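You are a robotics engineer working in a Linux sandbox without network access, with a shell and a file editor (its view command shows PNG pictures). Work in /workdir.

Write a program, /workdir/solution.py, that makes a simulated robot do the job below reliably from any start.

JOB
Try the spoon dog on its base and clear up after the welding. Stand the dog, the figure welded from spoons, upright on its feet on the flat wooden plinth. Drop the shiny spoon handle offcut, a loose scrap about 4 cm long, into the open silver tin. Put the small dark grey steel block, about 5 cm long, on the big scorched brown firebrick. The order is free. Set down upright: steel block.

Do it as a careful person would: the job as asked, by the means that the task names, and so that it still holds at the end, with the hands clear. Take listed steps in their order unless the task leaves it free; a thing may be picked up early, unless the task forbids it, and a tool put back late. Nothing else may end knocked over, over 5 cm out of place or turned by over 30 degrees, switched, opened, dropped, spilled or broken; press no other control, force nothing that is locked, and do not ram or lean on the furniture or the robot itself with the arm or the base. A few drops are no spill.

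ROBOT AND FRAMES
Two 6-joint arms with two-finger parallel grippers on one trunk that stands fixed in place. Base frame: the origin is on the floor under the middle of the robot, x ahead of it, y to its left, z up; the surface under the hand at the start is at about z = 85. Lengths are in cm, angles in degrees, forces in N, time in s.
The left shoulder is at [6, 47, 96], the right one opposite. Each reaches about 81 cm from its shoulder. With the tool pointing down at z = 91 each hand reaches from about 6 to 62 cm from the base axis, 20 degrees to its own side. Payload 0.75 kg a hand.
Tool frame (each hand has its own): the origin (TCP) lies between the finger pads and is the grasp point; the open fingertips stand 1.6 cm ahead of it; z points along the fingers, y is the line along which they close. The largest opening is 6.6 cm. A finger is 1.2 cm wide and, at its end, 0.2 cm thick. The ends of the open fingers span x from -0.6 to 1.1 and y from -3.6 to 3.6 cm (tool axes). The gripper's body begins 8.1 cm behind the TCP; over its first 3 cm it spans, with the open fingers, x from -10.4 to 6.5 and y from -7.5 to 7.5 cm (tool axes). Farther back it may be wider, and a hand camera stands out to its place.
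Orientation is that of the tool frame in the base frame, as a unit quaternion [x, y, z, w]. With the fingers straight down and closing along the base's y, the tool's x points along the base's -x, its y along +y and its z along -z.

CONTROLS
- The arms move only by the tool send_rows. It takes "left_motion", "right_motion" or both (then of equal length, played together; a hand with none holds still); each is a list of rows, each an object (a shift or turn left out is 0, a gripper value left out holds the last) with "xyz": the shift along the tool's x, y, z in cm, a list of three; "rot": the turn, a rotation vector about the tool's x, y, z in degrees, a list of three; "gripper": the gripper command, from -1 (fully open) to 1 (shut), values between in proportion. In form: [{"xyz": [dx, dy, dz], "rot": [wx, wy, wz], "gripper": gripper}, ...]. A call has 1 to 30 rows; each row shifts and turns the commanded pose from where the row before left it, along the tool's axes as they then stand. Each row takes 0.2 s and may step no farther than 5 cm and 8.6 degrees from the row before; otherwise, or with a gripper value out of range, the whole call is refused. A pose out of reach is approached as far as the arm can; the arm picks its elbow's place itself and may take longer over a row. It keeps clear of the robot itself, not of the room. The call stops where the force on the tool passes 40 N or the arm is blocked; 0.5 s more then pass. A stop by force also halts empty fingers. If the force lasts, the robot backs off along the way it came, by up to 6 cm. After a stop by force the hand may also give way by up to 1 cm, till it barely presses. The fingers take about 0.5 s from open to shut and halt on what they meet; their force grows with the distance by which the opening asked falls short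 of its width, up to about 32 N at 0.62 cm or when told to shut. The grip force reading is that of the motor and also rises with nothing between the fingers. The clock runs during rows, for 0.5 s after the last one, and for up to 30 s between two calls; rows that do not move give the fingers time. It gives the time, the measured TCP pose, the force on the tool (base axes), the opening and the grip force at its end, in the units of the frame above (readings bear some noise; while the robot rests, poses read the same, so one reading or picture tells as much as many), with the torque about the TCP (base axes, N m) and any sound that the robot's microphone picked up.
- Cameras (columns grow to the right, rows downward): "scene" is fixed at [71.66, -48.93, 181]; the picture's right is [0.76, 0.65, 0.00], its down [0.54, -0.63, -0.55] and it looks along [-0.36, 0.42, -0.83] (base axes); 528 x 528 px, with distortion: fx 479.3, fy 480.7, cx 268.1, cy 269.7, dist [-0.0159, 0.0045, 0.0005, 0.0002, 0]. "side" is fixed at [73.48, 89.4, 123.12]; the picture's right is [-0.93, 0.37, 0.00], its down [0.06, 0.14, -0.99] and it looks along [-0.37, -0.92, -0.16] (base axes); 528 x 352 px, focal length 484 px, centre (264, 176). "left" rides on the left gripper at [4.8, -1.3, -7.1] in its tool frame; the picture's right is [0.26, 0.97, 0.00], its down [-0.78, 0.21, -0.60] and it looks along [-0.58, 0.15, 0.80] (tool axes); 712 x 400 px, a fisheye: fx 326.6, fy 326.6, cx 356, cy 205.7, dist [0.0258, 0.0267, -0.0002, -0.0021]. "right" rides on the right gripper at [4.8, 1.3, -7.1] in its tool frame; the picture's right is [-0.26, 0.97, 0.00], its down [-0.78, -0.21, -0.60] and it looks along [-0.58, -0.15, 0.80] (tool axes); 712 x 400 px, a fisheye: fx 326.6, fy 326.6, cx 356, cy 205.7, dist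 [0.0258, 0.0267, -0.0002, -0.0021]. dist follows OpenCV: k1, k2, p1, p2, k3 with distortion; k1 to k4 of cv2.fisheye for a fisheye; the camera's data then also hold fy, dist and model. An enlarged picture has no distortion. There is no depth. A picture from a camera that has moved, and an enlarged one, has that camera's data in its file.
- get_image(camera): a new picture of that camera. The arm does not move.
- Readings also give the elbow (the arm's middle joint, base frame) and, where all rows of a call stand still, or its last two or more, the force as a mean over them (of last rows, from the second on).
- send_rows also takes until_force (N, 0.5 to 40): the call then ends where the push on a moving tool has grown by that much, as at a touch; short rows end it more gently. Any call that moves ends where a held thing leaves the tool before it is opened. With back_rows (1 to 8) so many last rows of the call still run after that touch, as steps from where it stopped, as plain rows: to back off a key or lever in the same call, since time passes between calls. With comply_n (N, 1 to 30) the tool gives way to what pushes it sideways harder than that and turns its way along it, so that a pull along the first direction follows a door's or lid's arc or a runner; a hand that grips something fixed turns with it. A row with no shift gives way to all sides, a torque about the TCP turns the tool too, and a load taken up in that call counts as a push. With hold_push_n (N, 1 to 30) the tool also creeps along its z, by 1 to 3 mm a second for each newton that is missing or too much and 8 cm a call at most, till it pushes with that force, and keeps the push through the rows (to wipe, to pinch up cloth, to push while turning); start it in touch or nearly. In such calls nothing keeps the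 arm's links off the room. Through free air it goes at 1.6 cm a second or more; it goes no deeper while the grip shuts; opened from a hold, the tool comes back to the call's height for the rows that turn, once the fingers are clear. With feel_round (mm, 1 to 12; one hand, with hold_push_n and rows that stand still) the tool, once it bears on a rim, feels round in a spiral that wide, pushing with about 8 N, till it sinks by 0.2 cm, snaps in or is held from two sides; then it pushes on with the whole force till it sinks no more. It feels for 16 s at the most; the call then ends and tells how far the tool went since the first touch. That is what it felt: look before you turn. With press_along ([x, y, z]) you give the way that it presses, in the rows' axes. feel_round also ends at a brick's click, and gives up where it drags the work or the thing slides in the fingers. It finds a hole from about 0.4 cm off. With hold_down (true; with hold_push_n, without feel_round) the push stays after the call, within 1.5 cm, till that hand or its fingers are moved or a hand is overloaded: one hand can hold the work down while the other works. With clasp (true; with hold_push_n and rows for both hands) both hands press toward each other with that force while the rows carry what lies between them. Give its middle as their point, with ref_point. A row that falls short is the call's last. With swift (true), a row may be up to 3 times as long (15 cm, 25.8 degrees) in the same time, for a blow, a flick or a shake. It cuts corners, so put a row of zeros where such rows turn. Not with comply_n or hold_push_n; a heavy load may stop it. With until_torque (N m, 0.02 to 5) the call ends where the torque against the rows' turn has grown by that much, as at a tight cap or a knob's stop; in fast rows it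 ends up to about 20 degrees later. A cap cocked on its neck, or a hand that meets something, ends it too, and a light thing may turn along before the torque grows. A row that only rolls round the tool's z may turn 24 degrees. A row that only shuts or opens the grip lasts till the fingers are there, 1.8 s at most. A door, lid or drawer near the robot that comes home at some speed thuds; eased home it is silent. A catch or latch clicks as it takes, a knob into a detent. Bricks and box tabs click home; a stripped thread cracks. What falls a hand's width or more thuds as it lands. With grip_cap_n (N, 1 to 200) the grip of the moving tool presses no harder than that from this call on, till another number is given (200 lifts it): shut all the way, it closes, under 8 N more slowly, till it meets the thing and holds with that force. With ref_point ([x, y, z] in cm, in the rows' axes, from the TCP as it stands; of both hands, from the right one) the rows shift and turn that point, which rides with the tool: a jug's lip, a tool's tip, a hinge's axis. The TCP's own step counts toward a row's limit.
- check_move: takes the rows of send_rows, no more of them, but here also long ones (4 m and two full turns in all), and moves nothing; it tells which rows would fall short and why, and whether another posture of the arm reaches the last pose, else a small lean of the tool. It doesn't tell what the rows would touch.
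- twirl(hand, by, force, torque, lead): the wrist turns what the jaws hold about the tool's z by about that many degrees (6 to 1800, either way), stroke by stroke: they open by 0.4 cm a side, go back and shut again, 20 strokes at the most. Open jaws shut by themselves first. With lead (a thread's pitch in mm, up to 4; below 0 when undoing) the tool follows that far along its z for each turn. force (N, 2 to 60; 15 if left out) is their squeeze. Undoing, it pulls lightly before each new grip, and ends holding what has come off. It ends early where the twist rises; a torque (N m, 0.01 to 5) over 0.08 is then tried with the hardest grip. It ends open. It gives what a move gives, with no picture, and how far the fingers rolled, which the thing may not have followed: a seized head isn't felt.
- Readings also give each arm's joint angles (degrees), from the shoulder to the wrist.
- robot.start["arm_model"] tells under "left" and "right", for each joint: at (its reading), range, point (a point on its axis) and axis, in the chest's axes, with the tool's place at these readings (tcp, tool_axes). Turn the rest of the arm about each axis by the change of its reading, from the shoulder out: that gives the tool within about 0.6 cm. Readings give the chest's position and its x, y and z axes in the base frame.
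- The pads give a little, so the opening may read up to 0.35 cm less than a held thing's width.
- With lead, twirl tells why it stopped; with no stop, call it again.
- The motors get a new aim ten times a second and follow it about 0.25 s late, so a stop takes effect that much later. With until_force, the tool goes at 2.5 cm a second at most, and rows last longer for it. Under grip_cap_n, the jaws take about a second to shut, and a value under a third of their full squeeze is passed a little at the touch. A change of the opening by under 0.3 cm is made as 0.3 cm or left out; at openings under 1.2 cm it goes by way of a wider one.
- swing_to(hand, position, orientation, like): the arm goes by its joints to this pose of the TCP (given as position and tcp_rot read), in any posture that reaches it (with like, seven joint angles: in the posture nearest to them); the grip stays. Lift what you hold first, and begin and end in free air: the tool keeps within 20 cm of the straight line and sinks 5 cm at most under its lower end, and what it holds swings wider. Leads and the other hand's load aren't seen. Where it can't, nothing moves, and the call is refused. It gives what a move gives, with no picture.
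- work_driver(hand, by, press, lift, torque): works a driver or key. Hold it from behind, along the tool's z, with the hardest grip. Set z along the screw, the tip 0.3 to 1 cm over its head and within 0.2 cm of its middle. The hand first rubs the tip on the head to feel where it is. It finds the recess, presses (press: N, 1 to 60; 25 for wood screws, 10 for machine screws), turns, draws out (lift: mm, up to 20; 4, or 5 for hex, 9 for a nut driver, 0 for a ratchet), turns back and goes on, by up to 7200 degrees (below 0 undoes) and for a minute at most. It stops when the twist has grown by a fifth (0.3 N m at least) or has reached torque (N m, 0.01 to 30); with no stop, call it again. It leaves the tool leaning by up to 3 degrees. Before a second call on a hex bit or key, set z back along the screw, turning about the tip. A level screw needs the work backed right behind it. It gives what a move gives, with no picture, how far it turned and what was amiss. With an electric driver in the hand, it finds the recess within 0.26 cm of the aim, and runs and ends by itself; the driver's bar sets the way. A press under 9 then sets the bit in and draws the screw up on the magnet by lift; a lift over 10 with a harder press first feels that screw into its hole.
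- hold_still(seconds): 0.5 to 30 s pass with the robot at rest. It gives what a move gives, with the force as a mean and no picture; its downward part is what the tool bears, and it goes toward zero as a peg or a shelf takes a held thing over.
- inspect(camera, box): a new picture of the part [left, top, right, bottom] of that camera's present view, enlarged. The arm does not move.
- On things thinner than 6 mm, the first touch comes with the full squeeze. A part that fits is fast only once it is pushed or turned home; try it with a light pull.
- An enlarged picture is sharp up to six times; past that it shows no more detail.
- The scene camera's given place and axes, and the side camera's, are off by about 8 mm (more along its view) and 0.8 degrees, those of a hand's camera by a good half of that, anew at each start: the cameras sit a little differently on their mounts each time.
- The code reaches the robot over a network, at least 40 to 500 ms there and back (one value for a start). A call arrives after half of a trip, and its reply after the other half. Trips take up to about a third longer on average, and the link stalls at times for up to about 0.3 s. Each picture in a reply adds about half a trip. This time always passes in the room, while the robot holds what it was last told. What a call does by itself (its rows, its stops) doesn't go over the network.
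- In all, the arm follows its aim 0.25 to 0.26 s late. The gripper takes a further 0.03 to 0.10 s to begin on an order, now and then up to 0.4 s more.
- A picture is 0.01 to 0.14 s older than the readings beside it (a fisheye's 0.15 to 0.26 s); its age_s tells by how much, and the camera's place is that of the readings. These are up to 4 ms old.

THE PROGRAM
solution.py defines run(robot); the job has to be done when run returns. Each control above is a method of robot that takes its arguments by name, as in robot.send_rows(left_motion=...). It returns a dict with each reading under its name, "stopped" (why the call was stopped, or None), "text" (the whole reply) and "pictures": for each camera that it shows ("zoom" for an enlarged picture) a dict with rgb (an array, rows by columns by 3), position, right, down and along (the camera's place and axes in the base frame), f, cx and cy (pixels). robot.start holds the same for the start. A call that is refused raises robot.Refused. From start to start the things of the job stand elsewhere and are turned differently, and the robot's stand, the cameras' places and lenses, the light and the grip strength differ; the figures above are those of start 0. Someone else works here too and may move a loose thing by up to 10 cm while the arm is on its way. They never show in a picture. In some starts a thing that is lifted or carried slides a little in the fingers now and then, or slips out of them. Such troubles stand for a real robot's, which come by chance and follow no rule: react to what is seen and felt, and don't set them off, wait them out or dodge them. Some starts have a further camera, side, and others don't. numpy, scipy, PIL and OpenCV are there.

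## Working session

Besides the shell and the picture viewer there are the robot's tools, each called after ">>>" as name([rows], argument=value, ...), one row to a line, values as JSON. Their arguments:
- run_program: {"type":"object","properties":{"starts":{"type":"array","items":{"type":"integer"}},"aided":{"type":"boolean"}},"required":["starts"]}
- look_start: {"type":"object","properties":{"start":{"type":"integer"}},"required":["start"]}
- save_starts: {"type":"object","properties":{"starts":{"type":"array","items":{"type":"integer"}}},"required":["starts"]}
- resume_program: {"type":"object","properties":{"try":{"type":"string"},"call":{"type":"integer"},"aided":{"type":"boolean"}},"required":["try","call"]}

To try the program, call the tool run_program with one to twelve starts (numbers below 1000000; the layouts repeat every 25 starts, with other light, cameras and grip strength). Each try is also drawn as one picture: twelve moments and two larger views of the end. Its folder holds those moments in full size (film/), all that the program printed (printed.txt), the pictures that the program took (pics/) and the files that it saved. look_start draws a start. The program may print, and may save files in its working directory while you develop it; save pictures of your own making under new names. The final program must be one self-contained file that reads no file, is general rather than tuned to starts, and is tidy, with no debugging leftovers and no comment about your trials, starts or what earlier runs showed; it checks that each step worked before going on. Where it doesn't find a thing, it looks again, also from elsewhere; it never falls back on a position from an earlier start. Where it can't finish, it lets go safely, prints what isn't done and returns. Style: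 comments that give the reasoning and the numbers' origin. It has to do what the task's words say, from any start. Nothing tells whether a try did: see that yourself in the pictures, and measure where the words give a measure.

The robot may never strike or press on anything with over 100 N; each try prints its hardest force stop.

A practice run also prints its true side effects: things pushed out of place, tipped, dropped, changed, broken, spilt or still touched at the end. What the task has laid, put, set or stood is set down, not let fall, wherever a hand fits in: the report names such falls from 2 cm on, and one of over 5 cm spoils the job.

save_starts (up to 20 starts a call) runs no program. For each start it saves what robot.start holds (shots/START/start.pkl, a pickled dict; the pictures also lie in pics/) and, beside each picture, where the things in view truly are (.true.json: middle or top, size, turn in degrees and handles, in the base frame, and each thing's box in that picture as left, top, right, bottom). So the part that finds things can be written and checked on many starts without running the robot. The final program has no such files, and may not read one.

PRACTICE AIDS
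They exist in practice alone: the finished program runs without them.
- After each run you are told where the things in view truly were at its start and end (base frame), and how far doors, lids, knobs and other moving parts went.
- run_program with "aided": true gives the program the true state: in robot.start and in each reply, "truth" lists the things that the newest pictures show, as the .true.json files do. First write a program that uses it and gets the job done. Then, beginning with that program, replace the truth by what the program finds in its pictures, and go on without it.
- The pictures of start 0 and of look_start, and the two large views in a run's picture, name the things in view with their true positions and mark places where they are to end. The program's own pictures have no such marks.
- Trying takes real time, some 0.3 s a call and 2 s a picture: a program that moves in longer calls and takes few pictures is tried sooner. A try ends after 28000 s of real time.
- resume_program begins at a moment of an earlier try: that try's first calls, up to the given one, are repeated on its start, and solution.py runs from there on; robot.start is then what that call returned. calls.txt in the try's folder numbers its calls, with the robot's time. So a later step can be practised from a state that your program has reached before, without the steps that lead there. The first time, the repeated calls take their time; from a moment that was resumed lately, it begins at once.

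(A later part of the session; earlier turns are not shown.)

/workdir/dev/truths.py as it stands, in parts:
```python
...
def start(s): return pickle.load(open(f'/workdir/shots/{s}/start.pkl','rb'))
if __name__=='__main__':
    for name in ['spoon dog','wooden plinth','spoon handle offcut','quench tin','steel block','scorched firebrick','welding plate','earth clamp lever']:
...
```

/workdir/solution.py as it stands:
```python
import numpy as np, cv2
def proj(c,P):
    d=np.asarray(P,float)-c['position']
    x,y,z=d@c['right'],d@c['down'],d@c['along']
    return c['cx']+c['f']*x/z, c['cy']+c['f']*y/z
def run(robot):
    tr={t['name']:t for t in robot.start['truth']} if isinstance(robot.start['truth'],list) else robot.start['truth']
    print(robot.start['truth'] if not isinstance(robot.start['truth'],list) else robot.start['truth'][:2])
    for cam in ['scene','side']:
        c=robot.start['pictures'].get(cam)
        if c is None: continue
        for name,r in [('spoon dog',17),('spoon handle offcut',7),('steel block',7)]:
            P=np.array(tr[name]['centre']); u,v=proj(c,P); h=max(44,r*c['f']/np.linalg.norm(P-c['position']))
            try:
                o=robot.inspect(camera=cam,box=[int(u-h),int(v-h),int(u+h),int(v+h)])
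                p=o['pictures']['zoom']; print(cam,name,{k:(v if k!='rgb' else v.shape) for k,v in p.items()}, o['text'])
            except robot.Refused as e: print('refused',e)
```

>>> run_program(starts=[0,5], aided=true)

```text
start 0: the program ran to its end; ended at 2 s after 6 calls; force stops 0; side effects: none; picture: runs/003_start0/film.png
truly, at the start (base frame, cm): spoon dog middle [43.6, -12.2, 96.2], turned -152.0 degrees; wooden plinth middle [40.0, -33.6, 88.2], turned -172.0 degrees; spoon handle offcut middle [30.4, 9.5, 87.5], turned -112.0 degrees; quench tin middle [72.0, -18.6, 90.7], turned 3.0 degrees; steel block middle [25.6, -5.9, 88.2], turned -11.0 degrees; scorched firebrick middle [41.9, 6.8, 88.5], turned -90.0 degrees; bent spoon leg middle [32.9, 36.7, 91.1], turned -80.0 degrees; welding plate middle [38.8, -15.3, 86.0], turned -90.0 degrees; teaspoon middle [31.5, 51.0, 85.4], turned -90.0 degrees; teaspoon middle [39.9, 48.5, 85.4], turned -93.0 degrees; bent spoon leg middle [37.6, 29.5, 91.1], turned -110.0 degrees; teaspoon middle [44.6, 48.0, 85.4], turned -86.0 degrees; spoon handle middle [34.1, 62.5, 85.4], turned to 0.0 degrees (shut 0.0, open 90.0); spoon handle middle [39.2, 61.5, 85.4], turned to 0.0 degrees (shut 0.0, open 90.0); spoon handle middle [44.8, 61.5, 85.4], turned to 0.0 degrees (shut 0.0, open 90.0); earth clamp lever middle [26.3, 20.0, 89.8], turned to -1.0 degrees (shut 0.0, open 22.0)
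truly, at the end (base frame, cm): spoon dog middle [43.6, -12.2, 96.2], turned -152.0 degrees; wooden plinth middle [40.0, -33.6, 88.2], turned -172.0 degrees; spoon handle offcut middle [30.4, 9.5, 87.5], turned -112.0 degrees; quench tin middle [72.0, -18.6, 90.7], turned 3.0 degrees; steel block middle [25.6, -5.9, 88.2], turned -11.0 degrees; scorched firebrick middle [41.9, 6.8, 88.5], turned -90.0 degrees; bent spoon leg middle [32.9, 36.7, 91.1], turned -80.0 degrees; welding plate middle [38.8, -15.3, 86.0], turned -90.0 degrees; teaspoon middle [31.5, 51.0, 85.4], turned -90.0 degrees; teaspoon middle [39.9, 48.5, 85.4], turned -93.0 degrees; bent spoon leg middle [37.6, 29.5, 91.1], turned -110.0 degrees; teaspoon middle [44.6, 48.0, 85.4], turned -86.0 degrees; spoon handle middle [34.1, 62.5, 85.4], turned to 0.0 degrees (shut 0.0, open 90.0); spoon handle middle [39.2, 61.5, 85.4], turned to 0.0 degrees (shut 0.0, open 90.0); spoon handle middle [44.8, 61.5, 85.4], turned to 0.0 degrees (shut 0.0, open 90.0); earth clamp lever middle [26.3, 20.0, 89.8], turned to -1.0 degrees (shut 0.0, open 22.0)
truly, parts that move: spoon handle turns from 0 (shut) to 90 (open) degrees: 0 at the start, 0 to 0 on the way, 0 at the end; spoon handle turns from 0 (shut) to 90 (open) degrees: 0 at the start, 0 to 0 on the way, 0 at the end; spoon handle turns from 0 (shut) to 90 (open) degrees: 0 at the start, 0 to 0 on the way, 0 at the end; earth clamp lever turns from 0 (shut) to 22 (open) degrees: -1 at the start, -1 to -1 on the way, -1 at the end
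[{'name': 'spoon dog', 'centre': [43.6, -12.2, 96.2], 'size': [24.4, 10.4, 18.4], 'yaw': -152.0, 'tilt': 0, 'foot_top_z': [87.0, 105.4]}, {'name': 'wooden plinth', 'centre': [40.0, -33.6, 88.2], 'size': [26.0, 13.0, 2.5], 'yaw': -172.0, 'tilt': 0, 'foot_top_z': [87.0, 89.5]}]
scene spoon dog {'position': array([ 71.66, -48.93, 181.  ]), 'right': array([0.7571, 0.6533, 0.    ]), 'down': array([ 0.5443, -0.6307, -0.5532]), 'along': array([-0.3614,  0.4188, -0.833 ]), 'f': 1495.9, 'cx': 222.0, 'cy': 133.7, 'age_s': 0.019, 'rgb': (528, 528, 3)} 3.12 times; it has an f, cx and cy of its own
scene spoon handle offcut {'position': array([ 71.66, -48.93, 181.  ]), 'right': array([0.7571, 0.6533, 0.    ]), 'down': array([ 0.5443, -0.6307, -0.5532]), 'along': array([-0.3614,  0.4188, -0.833 ]), 'f': 2874.6, 'cx': 96.6, 'cy': 453.7, 'age_s': 0.037, 'rgb': (528, 528, 3)} 6.00 times; it has an f, cx and cy of its own
scene steel block {'position': array([ 71.66, -48.93, 181.  ]), 'right': array([0.7571, 0.6533, 0.    ]), 'down': array([ 0.5443, -0.6307, -0.5532]), 'along': array([-0.3614,  0.4188, -0.833 ]), 'f': 2874.6, 'cx': 438.7, 'cy': 292.1, 'age_s': 0.029, 'rgb': (528, 528, 3)} 6.00 times; it has an f, cx and cy of its own
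side spoon dog {'position': array([ 73.48,  89.4 , 123.12]), 'right': array([-0.9277,  0.3734,  0.    ]), 'down': array([ 0.058 ,  0.144 , -0.9879]), 'along': array([-0.3689, -0.9164, -0.1552]), 'f': 1134.7, 'cx': 371.9, 'cy': 70.4, 'age_s': 0.049, 'rgb': (352, 528, 3)} 2.35 times; it has an f, cx and cy of its own
side spoon handle offcut {'position': array([ 73.48,  89.4 , 123.12]), 'right': array([-0.9277,  0.3734,  0.    ]), 'down': array([ 0.058 ,  0.144 , -0.9879]), 'along': array([-0.3689, -0.9164, -0.1552]), 'f': 1934.2, 'cx': 60.0, 'cy': -256.0, 'age_s': 0.044, 'rgb': (352, 528, 3)} 4.00 times; it has an f, cx and cy of its own
side steel block {'position': array([ 73.48,  89.4 , 123.12]), 'right': array([-0.9277,  0.3734,  0.    ]), 'down': array([ 0.058 ,  0.144 , -0.9879]), 'along': array([-0.3689, -0.9164, -0.1552]), 'f': 1934.2, 'cx': 112.0, 'cy': -136.0, 'age_s': 0.039, 'rgb': (352, 528, 3)} 4.00 times; it has an f, cx and cy of its own

start 5: the program ran to its end; ended at 3 s after 6 calls; force stops 0; side effects: none; picture: runs/003_start5/film.png
truly, at the start (base frame, cm): spoon dog middle [43.6, 2.8, 96.2], turned -152.0 degrees; wooden plinth middle [39.5, -17.6, 88.2], turned 0.0 degrees; spoon handle offcut middle [30.4, 24.5, 87.5], turned -112.0 degrees; quench tin middle [69.3, 9.8, 90.7], turned -21.0 degrees; steel block middle [26.7, 6.3, 88.2], turned -174.0 degrees; scorched firebrick middle [41.9, 21.8, 88.5], turned -90.0 degrees; earth clamp lever middle [26.3, 35.0, 89.8], turned to -1.0 degrees (shut 0.0, open 22.0); welding plate middle [38.8, -0.3, 86.0], turned -90.0 degrees; earth clamp middle [26.3, 34.6, 86.2], turned -90.0 degrees; bent spoon leg middle [37.6, 44.5, 91.1], turned -110.0 degrees; bent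 spoon leg middle [32.9, 51.7, 91.1], turned -80.0 degrees; pliers middle [49.8, 41.1, 85.8], turned 90.0 degrees; broken firebrick middle [59.9, 36.0, 86.5], turned -90.0 degrees
truly, at the end (base frame, cm): spoon dog middle [43.6, 2.8, 96.2], turned -152.0 degrees; wooden plinth middle [39.5, -17.6, 88.2], turned 0.0 degrees; spoon handle offcut middle [30.4, 24.5, 87.5], turned -112.0 degrees; quench tin middle [69.3, 9.8, 90.7], turned -21.0 degrees; steel block middle [26.7, 6.3, 88.2], turned -174.0 degrees; scorched firebrick middle [41.9, 21.8, 88.5], turned -90.0 degrees; earth clamp lever middle [26.3, 35.0, 89.8], turned to -1.0 degrees (shut 0.0, open 22.0); welding plate middle [38.8, -0.3, 86.0], turned -90.0 degrees; earth clamp middle [26.3, 34.6, 86.2], turned -90.0 degrees; bent spoon leg middle [37.6, 44.5, 91.1], turned -110.0 degrees; bent spoon leg middle [32.9, 51.7, 91.1], turned -80.0 degrees; pliers middle [49.8, 41.1, 85.8], turned 90.0 degrees; broken firebrick middle [59.9, 36.0, 86.5], turned -90.0 degrees
truly, parts that move: earth clamp lever turns from 0 (shut) to 22 (open) degrees: -1 at the start, -1 to -1 on the way, -1 at the end
[{'name': 'spoon dog', 'centre': [43.6, 2.8, 96.2], 'size': [24.4, 10.4, 18.4], 'yaw': -152.0, 'tilt': 0, 'foot_top_z': [87.0, 105.4]}, {'name': 'wooden plinth', 'centre': [39.5, -17.6, 88.2], 'size': [26.0, 13.0, 2.5], 'yaw': 0.0, 'tilt': 0, 'foot_top_z': [87.0, 89.5]}]
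scene spoon dog {'position': array([ 78.41, -44.39, 164.69]), 'right': array([0.8433, 0.5375, 0.    ]), 'down': array([ 0.3988, -0.6258, -0.6703]), 'along': array([-0.3603,  0.5653, -0.7421]), 'f': 1396.9, 'cx': 327.2, 'cy': 227.0, 'age_s': 0.107, 'rgb': (528, 528, 3)} 2.42 times; it has an f, cx and cy of its own
scene spoon handle offcut {'position': array([ 78.41, -44.39, 164.69]), 'right': array([0.8433, 0.5375, 0.    ]), 'down': array([ 0.3988, -0.6258, -0.6703]), 'along': array([-0.3603,  0.5653, -0.7421]), 'f': 3463.1, 'cx': 372.5, 'cy': 585.2, 'age_s': 0.116, 'rgb': (528, 528, 3)} 6.00 times; it has an f, cx and cy of its own
scene steel block {'position': array([ 78.41, -44.39, 164.69]), 'right': array([0.8433, 0.5375, 0.    ]), 'down': array([ 0.3988, -0.6258, -0.6703]), 'along': array([-0.3603,  0.5653, -0.7421]), 'f': 3456.6, 'cx': 809.8, 'cy': 304.1, 'age_s': 0.068, 'rgb': (528, 528, 3)} 5.99 times; it has an f, cx and cy of its own
side spoon dog {'position': array([ 42.79, 113.68, 150.96]), 'right': array([-0.9988,  0.0491,  0.    ]), 'down': array([ 0.02  ,  0.4066, -0.9134]), 'along': array([-0.0449, -0.9123, -0.4071]), 'f': 1279.8, 'cx': 330.2, 'cy': 127.0, 'age_s': 0.086, 'rgb': (352, 528, 3)} 2.65 times; it has an f, cx and cy of its own
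side spoon handle offcut {'position': array([ 42.79, 113.68, 150.96]), 'right': array([-0.9988,  0.0491,  0.    ]), 'down': array([ 0.02  ,  0.4066, -0.9134]), 'along': array([-0.0449, -0.9123, -0.4071]), 'f': 1934.2, 'cx': 124.0, 'cy': -208.0, 'age_s': 0.075, 'rgb': (352, 528, 3)} 4.00 times; it has an f, cx and cy of its own
side steel block {'position': array([ 42.79, 113.68, 150.96]), 'right': array([-0.9988,  0.0491,  0.    ]), 'down': array([ 0.02  ,  0.4066, -0.9134]), 'along': array([-0.0449, -0.9123, -0.4071]), 'f': 1934.2, 'cx': 96.0, 'cy': -28.0, 'age_s': 0.074, 'rgb': (352, 528, 3)} 4.00 times; it has an f, cx and cy of its own
```

```bash
cd /workdir; ls -R runs/003_start0 | head -60; cat runs/003_start0/calls.txt; python3 -c "
import cv2,numpy as np,glob
rows=[]
for r in ['003_start0','003_start5']:
    fs=sorted(glob.glob(f'runs/{r}/pics/*zoom*.png')); print(fs)
    ims=[cv2.imread(f) for f in fs]
    rows+= [np.hstack(ims[:3]),np.hstack(ims[3:])]
cv2.imwrite('view/a.png',np.vstack(rows))
"
```

```text
runs/003_start0:
calls.txt
film
film.png
pics
printed.txt
solution.py

runs/003_start0/film:
00_0s.png
01_0s.png
02_0s.png
03_0s.png
04_0s.png
05_0s.png
06_2s.png
07_2s.png
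08_2s.png
09_2s.png
10_2s.png
11_2s.png

runs/003_start0/pics:
000_left.json
000_left.png
000_right.json
000_right.png
000_scene.json
000_scene.png
000_side.json
000_side.png
001_zoom.json
001_zoom.png
002_zoom.json
002_zoom.png
003_zoom.json
003_zoom.png
004_zoom.json
004_zoom.png
005_zoom.json
005_zoom.png
006_zoom.json
006_zoom.png
1 0.1 s inspect
2 0.5 s inspect
3 0.8 s inspect
4 1.2 s inspect
5 1.5 s inspect
6 1.8 s inspect
['runs/003_start0/pics/001_zoom.png', 'runs/003_start0/pics/002_zoom.png', 'runs/003_start0/pics/003_zoom.png', 'runs/003_start0/pics/004_zoom.png', 'runs/003_start0/pics/005_zoom.png', 'runs/003_start0/pics/006_zoom.png']
['runs/003_start5/pics/001_zoom.png', 'runs/003_start5/pics/002_zoom.png', 'runs/003_start5/pics/003_zoom.png', 'runs/003_start5/pics/004_zoom.png', 'runs/003_start5/pics/005_zoom.png', 'runs/003_start5/pics/006_zoom.png']
```

View /workdir/view/a.png

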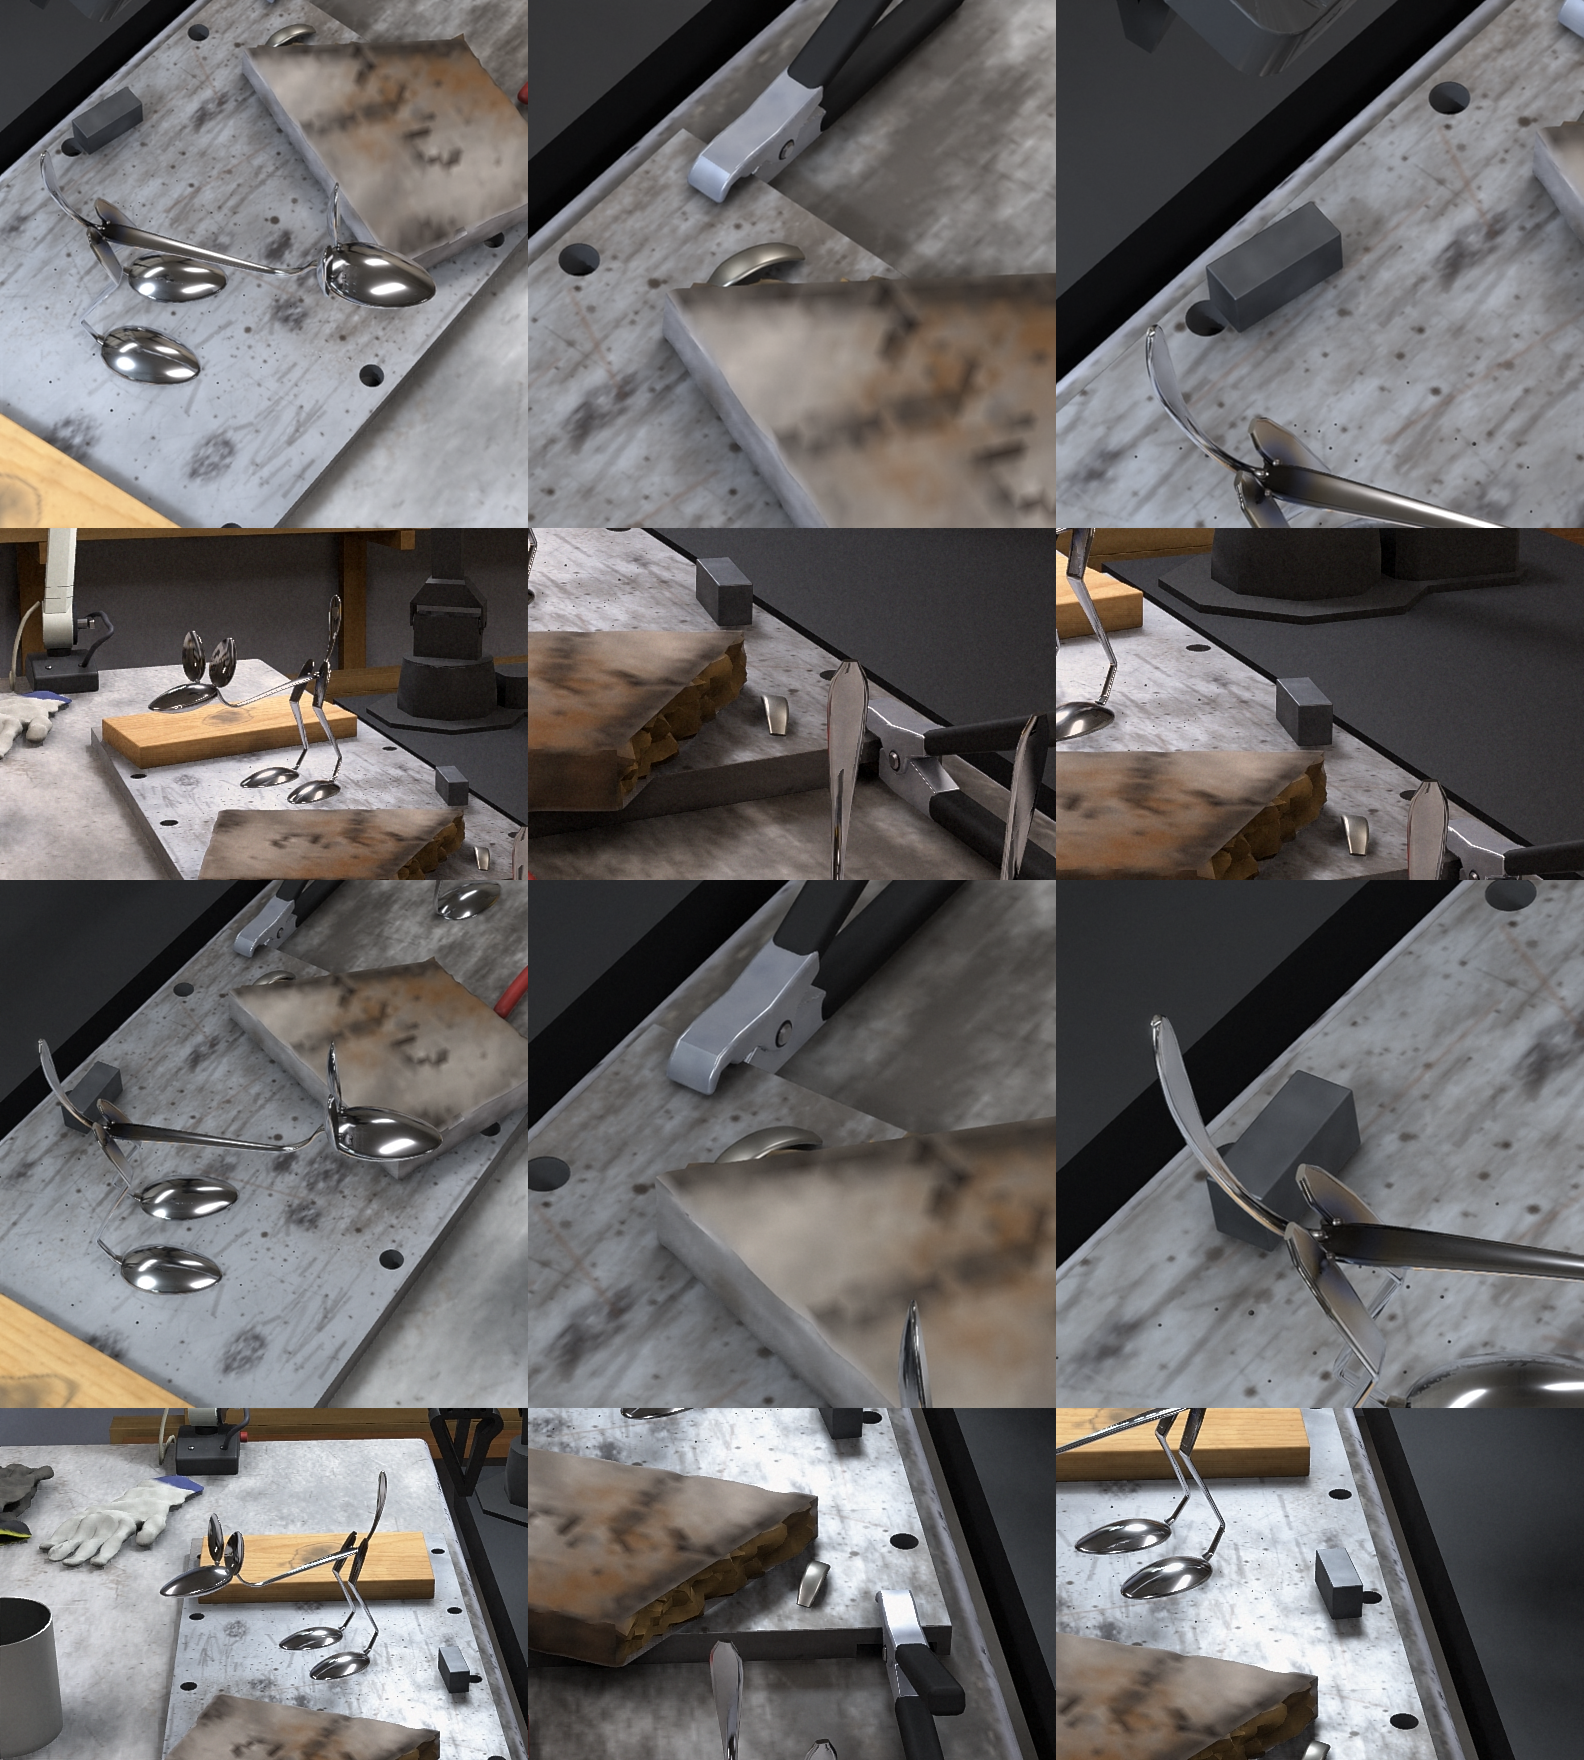

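```bash
cd /workdir; cat > dev/geo.py <<'E'
import numpy as np, cv2
from scipy.spatial.transform import Rotation as Rot

def unit(v):
    v=np.asarray(v,float); return v/np.linalg.norm(v,axis=-1,keepdims=True)

class Cam:
    def __init__(self,pic):
        self.rgb=pic.get('rgb')
        self.p=np.array(pic['position'],float)
        u,_,vt=np.linalg.svd(np.column_stack([pic['right'],pic['down'],pic['along']]))
        self.R=u@vt
        self.f=np.array([pic['f'],pic.get('fy',pic['f'])],float)
        self.c=np.array([pic['cx'],pic['cy']],float)
        self.model=pic.get('model'); self.dist=np.array(pic.get('dist',np.zeros(5)),float)
    def moved(self,d):
        import copy
        o=copy.copy(self); o.R=Rot.from_rotvec(d[3:6]).as_matrix()@self.R; o.p=self.p+d[:3]; return o
    def project(self,P):
        q=(np.asarray(P,float)-self.p)@self.R
        k=self.dist
        if self.model=='fisheye':
            r=np.hypot(q[...,0],q[...,1])+1e-9
            t=np.arctan2(r,q[...,2]); t2=np.minimum(t,1.5)**2
            xy=q[...,:2]*(t*(1+t2*(k[0]+t2*(k[1]+t2*(k[2]+t2*k[3]))))/r)[...,None]
        else:
            xy=q[...,:2]/np.maximum(q[...,2:],1e-3)
            if self.model=='radial':
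                x,y=xy[...,0],xy[...,1]; r2=np.minimum(x*x+y*y,1.5)
                g=1+r2*(k[0]+r2*(k[1]+r2*k[4]))
                xy=np.stack([x*g+2*k[2]*x*y+k[3]*(r2+2*x*x),y*g+k[2]*(r2+2*y*y)+2*k[3]*x*y],-1)
        return xy*self.f+self.c
    def rays(self,uv):
        xy=(np.asarray(uv,float)-self.c)/self.f; k=self.dist
        if self.model=='fisheye':
            r=np.hypot(xy[...,0],xy[...,1])+1e-9; t=r.copy()
            for _ in range(8):
                t2=t*t; t=r/(1+t2*(k[0]+t2*(k[1]+t2*(k[2]+t2*k[3]))))
            q=np.concatenate([xy*(np.sin(t)/r)[...,None],np.cos(t)[...,None]],-1)
        else:
            if self.model=='radial':
                xy=cv2.undistortPoints(xy.reshape(-1,1,2),np.eye(3),k).reshape(xy.shape)
            q=unit(np.concatenate([xy,np.ones_like(xy[...,:1])],-1))
        return q@self.R.T
    def on_plane(self,uv,z):
        d=self.rays(uv); return self.p+d*((z-self.p[2])/d[...,2])[...,None]

def ortho(cam,x0,x1,y0,y1,z,res,img=None):
    """rows run along +x, columns along +y"""
    xs=np.arange(x0,x1,res); ys=np.arange(y0,y1,res)
    P=np.stack(np.broadcast_arrays(xs[:,None],ys[None,:],z),-1)
    uv=cam.project(P).astype(np.float32)
    img=cam.rgb if img is None else img
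    ok=(uv[...,0]>=0)&(uv[...,1]>=0)&(uv[...,0]<=img.shape[1]-1)&(uv[...,1]<=img.shape[0]-1)
    return cv2.remap(img,uv[...,0],uv[...,1],cv2.INTER_LINEAR),ok

def load(path):
    import json
    d=json.load(open(path+'.json')); d['rgb']=cv2.imread(path+'.png')[...,::-1].copy(); return Cam(d)
E
cat > dev/exp1.py <<'E'
import pickle,time
def pose(r,h): return np.array(r[h+'_position']),Rot.from_quat(r[h+'_tcp_rot'])
def rows_to(p0,R0,p1,R1,step=3.0,turn=6.0):
    w=(R0.inv()*R1).as_rotvec()
    n=max(1,int(np.ceil(max(np.linalg.norm(p1-p0)/step,np.degrees(np.linalg.norm(w))/turn))))
    out=[];R=R0
    for i in range(n):
        out.append({'xyz':R.inv().apply((p1-p0)/n).tolist(),'rot':np.degrees(w/n).tolist()}); R=R*Rot.from_rotvec(w/n)
    return out
DOWN=Rot.from_quat([0,1,0,0])
def ori(yaw,tilt,az=None):
    az=yaw if az is None else az
    a=np.radians(az)
    return Rot.from_rotvec(np.radians(tilt)*np.array([np.sin(a),-np.cos(a),0]))*Rot.from_euler('z',yaw,degrees=True)*DOWN
def run(robot):
    tr={t['name']:t for t in robot.start['truth']}
    log=[]
    c=Cam(robot.start['pictures']['scene'])
    pc=np.array(tr['welding plate']['centre'])
    h='right'
    r=robot.start
    cmd=pose(r,h)
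    def show(tag,r):
        p,R=pose(r,h); print(tag,'t',r['t'],'p-cmd',np.round(p-cmd[0],2),'R',np.round(np.degrees((R*cmd[1].inv()).as_rotvec()),1),'F',r[h+'_force'],r['stopped'],list(r['pictures']))
        log.append((tag,{k:v for k,v in r.items() if k!='pictures'},cmd))
    for dy in (-18,0,18):
        u,v=c.project(pc+[0,dy,1]); s=100
        robot.inspect(camera='scene',box=[int(u-s),int(v-s),int(u+s),int(v+s)])
    for i in range(2):
        r=robot.send_rows(right_motion=[{}]*3); show('zero',r)
    print(r['text'])
    for p,o in [((30,-18,112),(0,0)),((30,-28,112),(0,0)),((30,-18,112),(0,0)),((30,-28,112),(40,0)),((30,-28,100),(40,0)),((40,-28,95),(40,0)),((30,-28,112),(40,0)),((32,-5,115),(55,-10)),((32,8,112),(60,30)),((26,4,102),(60,20)),((28,7,96),(60,20)),((32,8,112),(60,30)),((30,-18,115),(0,0))]:
        p=np.array(p,float); R=ori(*o)
        rows=rows_to(*cmd,p,R); cmd=(p,R)
        r=robot.send_rows(right_motion=rows); show('move %s %s'%(p,o),r)
        r=robot.hold_still(seconds=0.5); show('   hold',r)
        r=robot.get_image(camera='right'); 
    print(r['text'])
    pickle.dump(log,open('log.pkl','wb'))
E
cat dev/geo.py dev/exp1.py > solution.py
```

```text
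(no output)
```

>>> run_program(starts=[0], aided=true)

```text
start 0: the program ran to its end; ended at 48 s after 44 calls; force stops 0; side effects: none; picture: runs/004_start0/film.png
truly, at the start (base frame, cm): spoon dog middle [43.6, -12.2, 96.2], turned -152.0 degrees; wooden plinth middle [40.0, -33.6, 88.2], turned -172.0 degrees; spoon handle offcut middle [30.4, 9.5, 87.5], turned -112.0 degrees; quench tin middle [72.0, -18.6, 90.7], turned 3.0 degrees; steel block middle [25.6, -5.9, 88.2], turned -11.0 degrees; scorched firebrick middle [41.9, 6.8, 88.5], turned -90.0 degrees; bent spoon leg middle [32.9, 36.7, 91.1], turned -80.0 degrees; welding plate middle [38.8, -15.3, 86.0], turned -90.0 degrees; teaspoon middle [31.5, 51.0, 85.4], turned -90.0 degrees; teaspoon middle [39.9, 48.5, 85.4], turned -93.0 degrees; bent spoon leg middle [37.6, 29.5, 91.1], turned -110.0 degrees; teaspoon middle [44.6, 48.0, 85.4], turned -86.0 degrees; spoon handle middle [34.1, 62.5, 85.4], turned to 0.0 degrees (shut 0.0, open 90.0); spoon handle middle [39.2, 61.5, 85.4], turned to 0.0 degrees (shut 0.0, open 90.0); spoon handle middle [44.8, 61.5, 85.4], turned to 0.0 degrees (shut 0.0, open 90.0); earth clamp lever middle [26.3, 20.0, 89.8], turned to -1.0 degrees (shut 0.0, open 22.0)
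truly, at the end (base frame, cm): spoon dog middle [43.6, -12.2, 96.2], turned -152.0 degrees; wooden plinth middle [40.0, -33.6, 88.2], turned -172.0 degrees; spoon handle offcut middle [30.4, 9.5, 87.5], turned -112.0 degrees; quench tin middle [72.0, -18.6, 90.7], turned 3.0 degrees; steel block middle [25.6, -5.9, 88.2], turned -11.0 degrees; scorched firebrick middle [41.9, 6.8, 88.5], turned -90.0 degrees; bent spoon leg middle [32.9, 36.7, 91.1], turned -80.0 degrees; welding plate middle [38.8, -15.3, 86.0], turned -90.0 degrees; teaspoon middle [31.5, 51.0, 85.4], turned -90.0 degrees; teaspoon middle [39.9, 48.5, 85.4], turned -93.0 degrees; bent spoon leg middle [37.6, 29.5, 91.1], turned -110.0 degrees; teaspoon middle [44.6, 48.0, 85.4], turned -86.0 degrees; spoon handle middle [34.1, 62.5, 85.4], turned to 0.0 degrees (shut 0.0, open 90.0); spoon handle middle [39.2, 61.5, 85.4], turned to 0.0 degrees (shut 0.0, open 90.0); spoon handle middle [44.8, 61.5, 85.4], turned to 0.0 degrees (shut 0.0, open 90.0); earth clamp lever middle [26.3, 20.0, 89.8], turned to -1.0 degrees (shut 0.0, open 22.0)
truly, parts that move: spoon handle turns from 0 (shut) to 90 (open) degrees: 0 at the start, 0 to 0 on the way, 0 at the end; spoon handle turns from 0 (shut) to 90 (open) degrees: 0 at the start, 0 to 0 on the way, 0 at the end; spoon handle turns from 0 (shut) to 90 (open) degrees: 0 at the start, 0 to 0 on the way, 0 at the end; earth clamp lever turns from 0 (shut) to 22 (open) degrees: -1 at the start, -1 to -1 on the way, -1 at the end; spoon handle turns from 0 (shut) to 90 (open) degrees: 0 at the start, 0 to 0 on the way, 0 at the end
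F [13.4, 14.7, 10.7] None []
   hold t 6.0 p-cmd [ 0.2   0.   -0.66] R [-0.9  0.8  0.3] F [12.3, 12.7, 9.2] None []
move [ 30. -28. 112.] (0, 0) t 7.9 p-cmd [-0.01  0.25 -0.29] R [-0.6  0.6  0.1] F [10.7, 9.2, 8.8] None []
   hold t 9.1 p-cmd [-0.03  0.17 -0.35] R [-0.6  0.7  0.1] F [9.8, 10.2, 9.6] None []
move [ 30. -18. 112.] (0, 0) t 11.0 p-cmd [-0.35 -0.42  0.14] R [ 0.3 -0.2  0.3] F [-9.7, -12.0, -11.3] None []
   hold t 12.2 p-cmd [-0.32 -0.32  0.18] R [ 0.3 -0.3  0.3] F [-9.6, -12.6, -10.7] None []
move [ 30. -28. 112.] (40, 0) t 14.8 p-cmd [ 0.08  0.28 -0.45] R [-0.3  0.5 -0.4] F [10.2, 10.1, 8.6] None []
   hold t 16.0 p-cmd [ 0.08  0.23 -0.47] R [-0.3  0.5 -0.4] F [10.6, 8.9, 7.9] None []
move [ 30. -28. 100.] (40, 0) t 17.8 p-cmd [0.16 0.13 0.51] R [ 0.5 -0.4 -0.4] F [2.7, 3.2, 5.0] None []
   hold t 19.1 p-cmd [0.13 0.12 0.37] R [ 0.5 -0.4 -0.4] F [3.1, 2.9, 6.3] None []
move [ 40. -28.  95.] (40, 0) t 21.0 p-cmd [-0.31 -0.23  0.46] R [0.3 0.1 0.1] F [-11.9, -6.6, -0.7] None []
   hold t 22.2 p-cmd [-0.12 -0.17  0.36] R [ 0.4  0.  -0. ] F [-12.2, -5.3, -1.1] None []
move [ 30. -28. 112.] (40, 0) t 24.6 p-cmd [ 0.06  0.26 -0.78] R [-0.3  0.9 -0. ] F [1.4, -0.2, -8.3] None []
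   hold t 25.9 p-cmd [ 0.    0.24 -0.65] R [-0.3  0.9  0.1] F [2.6, 0.2, -8.3] None []
move [ 32.  -5. 115.] (55, -10) t 28.1 p-cmd [-0.52 -6.89 -0.69] R [ 2.6 -2.4 -4.4] F [-15.0, -20.4, -17.0] None []
   hold t 29.4 p-cmd [-0.52 -6.87 -0.65] R [ 2.7 -2.3 -4.4] F [-13.1, -20.0, -15.8] None []
move [ 32.   8. 112.] (60, 30) t 31.8 p-cmd [ 0.75 -6.26 -1.82] R [ 0.3 -1.3 -4.5] F [12.2, 21.6, 10.1] None []
   hold t 33.0 p-cmd [ 0.75 -6.23 -1.82] R [ 0.6 -1.5 -4.2] F [10.3, 20.5, 8.5] None []
move [ 26.   4. 102.] (60, 20) t 35.1 p-cmd [ 0.85 -5.6  -1.98] R [ 1.  -1.7 -4.4] F [8.6, 19.1, 3.0] None []
   hold t 36.3 p-cmd [ 0.79 -5.74 -2.03] R [ 0.9 -1.8 -4.4] F [8.6, 18.6, 2.4] None []
move [28.  7. 96.] (60, 20) t 37.9 p-cmd [ 0.94 -6.07 -0.32] R [ 2.2 -2.3 -4.5] F [-7.1, -15.1, -1.1] None []
   hold t 39.2 p-cmd [ 1.02 -5.99 -0.39] R [ 2.2 -2.3 -4.5] F [-7.0, -14.1, -0.3] None []
move [ 32.   8. 112.] (60, 30) t 41.5 p-cmd [ 0.4  -6.35 -2.49] R [ 0.4 -1.4 -4.4] F [-0.1, -0.6, -8.6] None []
   hold t 42.7 p-cmd [ 0.43 -6.36 -2.35] R [ 0.6 -1.4 -4.5] F [-0.4, 2.1, -7.5] None []
move [ 30. -18. 115.] (0, 0) t 46.2 p-cmd [-1.01 -5.98 -1.99] R [ 2.1 -1.9 -3.9] F [10.0, 10.7, 7.5] None []
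   hold t 47.4 p-cmd [-1.06 -6.06 -1.99] R [ 1.9 -1.8 -3.9] F [9.4, 10.1, 5.8] None []
taken
```

```bash
cd /workdir; head -c 3000 runs/004_start0/printed.txt; ls runs/004_start0 runs/004_start0/pics | head -30; python3 -c "
import pickle
L=pickle.load(open('runs/004_start0/log.pkl','rb'))
for t,r,c in L[14:20]:
    print(t, r['text'] if 'move' in t else '', r['right_joint angles'])
"
```

```text
zero t 2.3 p-cmd [-0.01  0.    0.02] R [0.  0.  0.1] F [-1.7, -3.6, -4.7] None []
zero t 3.6 p-cmd [-0.01  0.01  0.03] R [0.  0.  0.1] F [-1.8, -3.4, -4.0] None []
t: 3.6
left_position: [30.05, 47.03, 115.75]
left_tcp_rot: [0.001, 1.0, 0.0, -0.004]
left_force: [0.5, 1.2, 2.0]
left_mean force: [0.88, 0.88, 1.3]
left_moment: [0.0, 0.01, -0.01]
left_finger_gap: 6.59
left_grip_force: 0.0
left_joint angles: [-0.1, -19.2, 0.0, 90.9, 0.0, 108.9, -0.2]
left_elbow: [1.69, 46.99, 126.32]
right_position: [30.42, -18.23, 115.25]
right_tcp_rot: [-0.002, 1.0, -0.003, -0.004]
right_force: [-1.8, -3.4, -4.0]
right_mean force: [-2.4, -3.53, -4.78]
right_moment: [0.31, -0.11, 0.04]
right_finger_gap: 6.59
right_grip_force: 0.1
right_joint angles: [49.6, 7.2, 0.0, 62.9, 0.2, 110.4, 49.4]
right_elbow: [12.31, -39.58, 125.01]
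right joints allow a turn about the tool's z of: [120.0, -220.0]
chest position: [0.0, -0.01, 96.01]
chest axes: [[1.0, 0.0, 0.0], [0.0, 1.0, 0.0], [0.0, 0.0, 1.0]]
move [ 30. -18. 112.] (0, 0) t 4.8 p-cmd [ 0.26  0.02 -0.58] R [-0.9  0.8  0.3] F [13.4, 14.7, 10.7] None []
   hold t 6.0 p-cmd [ 0.2   0.   -0.66] R [-0.9  0.8  0.3] F [12.3, 12.7, 9.2] None []
move [ 30. -28. 112.] (0, 0) t 7.9 p-cmd [-0.01  0.25 -0.29] R [-0.6  0.6  0.1] F [10.7, 9.2, 8.8] None []
   hold t 9.1 p-cmd [-0.03  0.17 -0.35] R [-0.6  0.7  0.1] F [9.8, 10.2, 9.6] None []
move [ 30. -18. 112.] (0, 0) t 11.0 p-cmd [-0.35 -0.42  0.14] R [ 0.3 -0.2  0.3] F [-9.7, -12.0, -11.3] None []
   hold t 12.2 p-cmd [-0.32 -0.32  0.18] R [ 0.3 -0.3  0.3] F [-9.6, -12.6, -10.7] None []
move [ 30. -28. 112.] (40, 0) t 14.8 p-cmd [ 0.08  0.28 -0.45] R [-0.3  0.5 -0.4] F [10.2, 10.1, 8.6] None []
   hold t 16.0 p-cmd [ 0.08  0.23 -0.47] R [-0.3  0.5 -0.4] F [10.6, 8.9, 7.9] None []
move [ 30. -28. 100.] (40, 0) t 17.8 p-cmd [0.16 0.13 0.51] R [ 0.5 -0.4 -0.4] F [2.7, 3.2, 5.0] None []
   hold t 19.1 p-cmd [0.13 0.12 0.37] R [ 0.5 -0.4 -0.4] F [3.1, 2.9, 6.3] None []
move [ 40. -28.  95.] (40, 0) t 21.0 p-cmd [-0.31 -0.23  0.46] R [0.3 0.1 0.1] F [-11.9, -6.6, -0.7] None []
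   hold t 22.2 p-cmd [-0.12 -0.17  0.36] R [ 0.4  0.  -0. ] F [-12.2, -5.3, -1.1] None []
move [ 30. -28. 112.] (40, 0) t 24.6 p-cmd [ 0.06  0.26 -0.78] R [-0.3  0.9 -0. ] F [1.4, -0.2, -8.3] None []
   hold t 25.9 p-cmd [ 0.    0.24 -0.65] R [-0.3  0.9  0.1] F [2.6, 0.2, -8.3] None []
move [ 32.  -5. 115.] (55, -10) t 28.1 p-cmd [-0.52 -6.89 -0.69] R [ 2.6 -2.4 -4.4] F [-15.0, -20.4, -17.0] None []
   hold t 29.4 p-cmd [-0.52 -6.87 -0.65] R [ 2.7 -2.3 -4.4] F [-13.1, -20.0, -15.8] None []
move [ 32.   8. 112.] (60, 30) t 31.8 p-cmd [ 0.75 -6.26 -1.82] R [ 0.3 -1.3 -4.5] F [12.2, 21.6, 10.1] None []
   hold t 33.0 p-cmd [ 0.75 -6.23 -1.82] R [ 0.6 -1.5 -4.2] F [10.3, 20.5, 8.5] None []
move [ 26.   4. 102.] (60, 20) t 35.1 p-cmd [ 0.85 -5.6  -1.98] R [ 1.  -1.7 -4.4] F [8.6, 19.1, 3.0] None []
   hold t 36.3 p-cmd [ 0.79 -5.74 -2.03] R [ 0.9 -1.8 -4.4] F [8.6, 18.6, 2.4] None []
move [28.  7. 96.] (60, 20) t 37.9 p-cmd runs/004_start0:
calls.txt
film
film.png
log.pkl
pics
printed.txt
solution.py

runs/004_start0/pics:
000_left.json
000_left.png
000_right.json
000_right.png
000_scene.json
000_scene.png
000_side.json
000_side.png
001_zoom.json
001_zoom.png
002_zoom.json
002_zoom.png
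003_zoom.json
003_zoom.png
009_right.json
009_right.png
012_right.json
012_right.png
016_right.json
016_right.png
move [ 30. -28. 112.] (40, 0) t: 24.6
left_position: [30.04, 46.99, 115.73]
left_tcp_rot: [0.002, 1.0, -0.001, -0.004]
left_force: [0.4, 0.1, -0.5]
left_moment: [-0.03, -0.01, -0.01]
left_finger_gap: 6.59
left_grip_force: 0.1
left_joint angles: [0.0, -19.2, 0.0, 90.9, 0.1, 108.9, -0.2]
left_elbow: [1.69, 46.99, 126.32]
right_position: [30.06, -27.74, 111.22]
right_tcp_rot: [-0.342, 0.94, 0.0, -0.008]
right_force: [1.4, -0.2, -8.3]
right_moment: [0.27, -0.23, 0.05]
right_finger_gap: 6.59
right_grip_force: 0.0
right_joint angles: [38.5, -8.4, 0.0, 89.5, 0.3, 99.9, -1.6]
right_elbow: [7.21, -46.09, 126.51]
right joints allow a turn about the tool's z of: [170.0, -170.0]
chest position: [0.0, -0.01, 96.01]
chest axes: [[1.0, 0.0, 0.0], [0.0, 1.0, 0.0], [0.0, 0.0, 1.0]] [38.5, -8.4, 0.0, 89.5, 0.3, 99.9, -1.6]
   hold  [38.5, -8.4, 0.0, 89.3, 0.3, 100.1, -1.5]
move [ 32.  -5. 115.] (55, -10) t: 28.1
left_position: [30.04, 46.99, 115.73]
left_tcp_rot: [0.002, 1.0, -0.001, -0.004]
left_force: [0.9, 0.7, -0.2]
left_moment: [0.02, 0.02, -0.04]
left_finger_gap: 6.59
left_grip_force: 0.1
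left_joint angles: [0.0, -19.2, 0.0, 90.9, 0.1, 108.9, -0.2]
left_elbow: [1.69, 46.99, 126.32]
right_position: [31.48, -11.89, 114.31]
right_tcp_rot: [-0.427, 0.903, -0.027, -0.05]
right_force: [-15.0, -20.4, -17.0]
right_moment: [0.27, -0.3, 0.0]
right_finger_gap: 6.59
right_grip_force: 0.1
right_joint angles: [54.0, 28.2, 0.0, 32.9, 0.2, 125.5, 3.4]
right_elbow: [17.39, -31.32, 119.63]
right hand out of reach, approached as far as the arm can: row 6 (row 6: joint 5 at its end (1 is at the shoulder); short by 1.0 cm and 1.0 degrees)
right joints allow a turn about the tool's z of: [170.0, -170.0]
chest position: [0.0, -0.01, 96.01]
chest axes: [[1.0, 0.0, 0.0], [0.0, 1.0, 0.0], [0.0, 0.0, 1.0]] [54.0, 28.2, 0.0, 32.9, 0.2, 125.5, 3.4]
   hold  [54.0, 28.3, 0.0, 32.6, 0.2, 125.6, 3.4]
move [ 32.   8. 112.] (60, 30) t: 31.8
left_position: [30.04, 46.99, 115.73]
left_tcp_rot: [0.002, 1.0, -0.001, -0.004]
left_force: [0.7, -0.1, -0.6]
left_moment: [0.03, -0.01, -0.03]
left_finger_gap: 6.59
left_grip_force: 0.2
left_joint angles: [0.0, -19.2, 0.0, 90.9, 0.1, 108.9, -0.2]
left_elbow: [1.69, 46.99, 126.32]
right_position: [32.75, 1.74, 110.18]
right_tcp_rot: [-0.451, 0.852, 0.117, 0.24]
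right_force: [12.2, 21.6, 10.1]
right_moment: [-0.33, 0.26, 0.01]
right_finger_gap: 6.59
right_grip_force: 0.0
right_joint angles: [62.9, 20.1, 0.0, 59.9, -4.9, 69.5, 7.4]
right_elbow: [13.21, -32.9, 122.11]
right joints allow a turn about the tool's z of: [160.0, -180.0]
chest position: [0.0, -0.01, 96.01]
chest axes: [[1.0, 0.0, 0.0], [0.0, 1.0, 0.0], [0.0, 0.0, 1.0]] [62.9, 20.1, 0.0, 59.9, -4.9, 69.5, 7.4]
   hold  [62.9, 20.0, 0.0, 60.2, -4.9, 69.1, 7.4]
```

View /workdir/runs/004_start0/film.png

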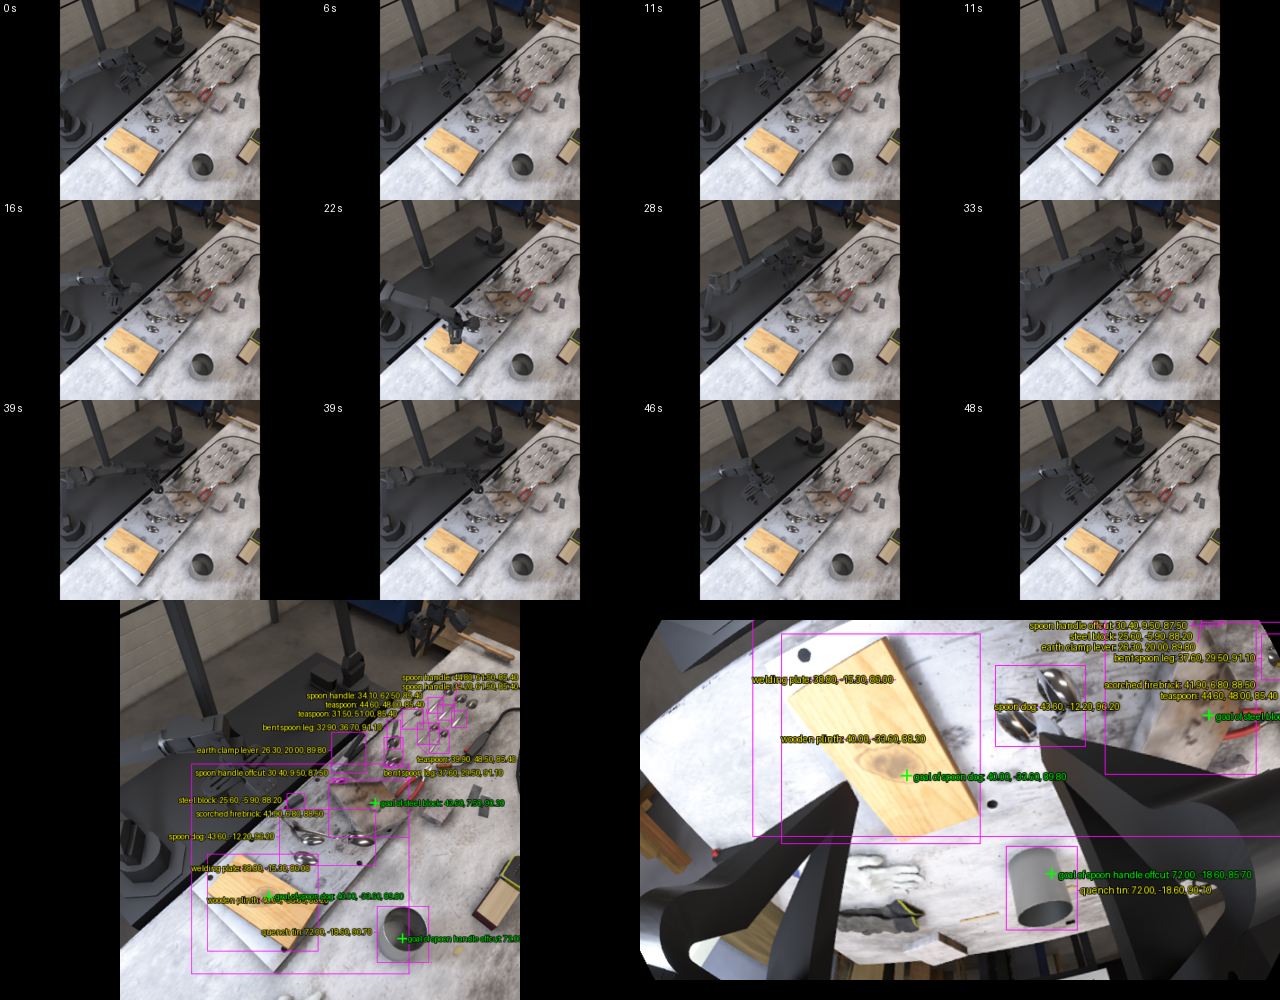

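```bash
cd /workdir; cat > dev/sheet.py <<'E'
import cv2,numpy as np,glob,sys,os
def sheet(fs,out,cols=2,w=None,label=True):
    ims=[]
    for f in fs:
        im=cv2.imread(f) if isinstance(f,str) else f.copy()
        if w: im=cv2.resize(im,(w,int(im.shape[0]*w/im.shape[1])),interpolation=cv2.INTER_AREA)
        if label and isinstance(f,str): cv2.putText(im,f.replace('/pics','').replace('runs/','')[-28:-4],(4,16),0,0.5,(0,255,255),1)
        ims.append(im)
    H=max(i.shape[0] for i in ims); W=max(i.shape[1] for i in ims)
    rows=(len(ims)+cols-1)//cols
    S=np.zeros((rows*H,cols*W,3),np.uint8)
    for k,im in enumerate(ims):
        if im.ndim==2: im=np.dstack([im]*3)
        S[k//cols*H:k//cols*H+im.shape[0],k%cols*W:k%cols*W+im.shape[1]]=im
    cv2.imwrite(out,S)
if __name__=='__main__':
    sheet(sys.argv[3:],'/workdir/view/a.png',int(sys.argv[1]),int(sys.argv[2]) or None)
E
fs=$(ls runs/004_start0/pics/*right.png | sed -n '2p;5p;6p;7p;10p;11p;12p;13p'); python3 dev/sheet.py 2 0 $fs
```

```text
(no output)
```

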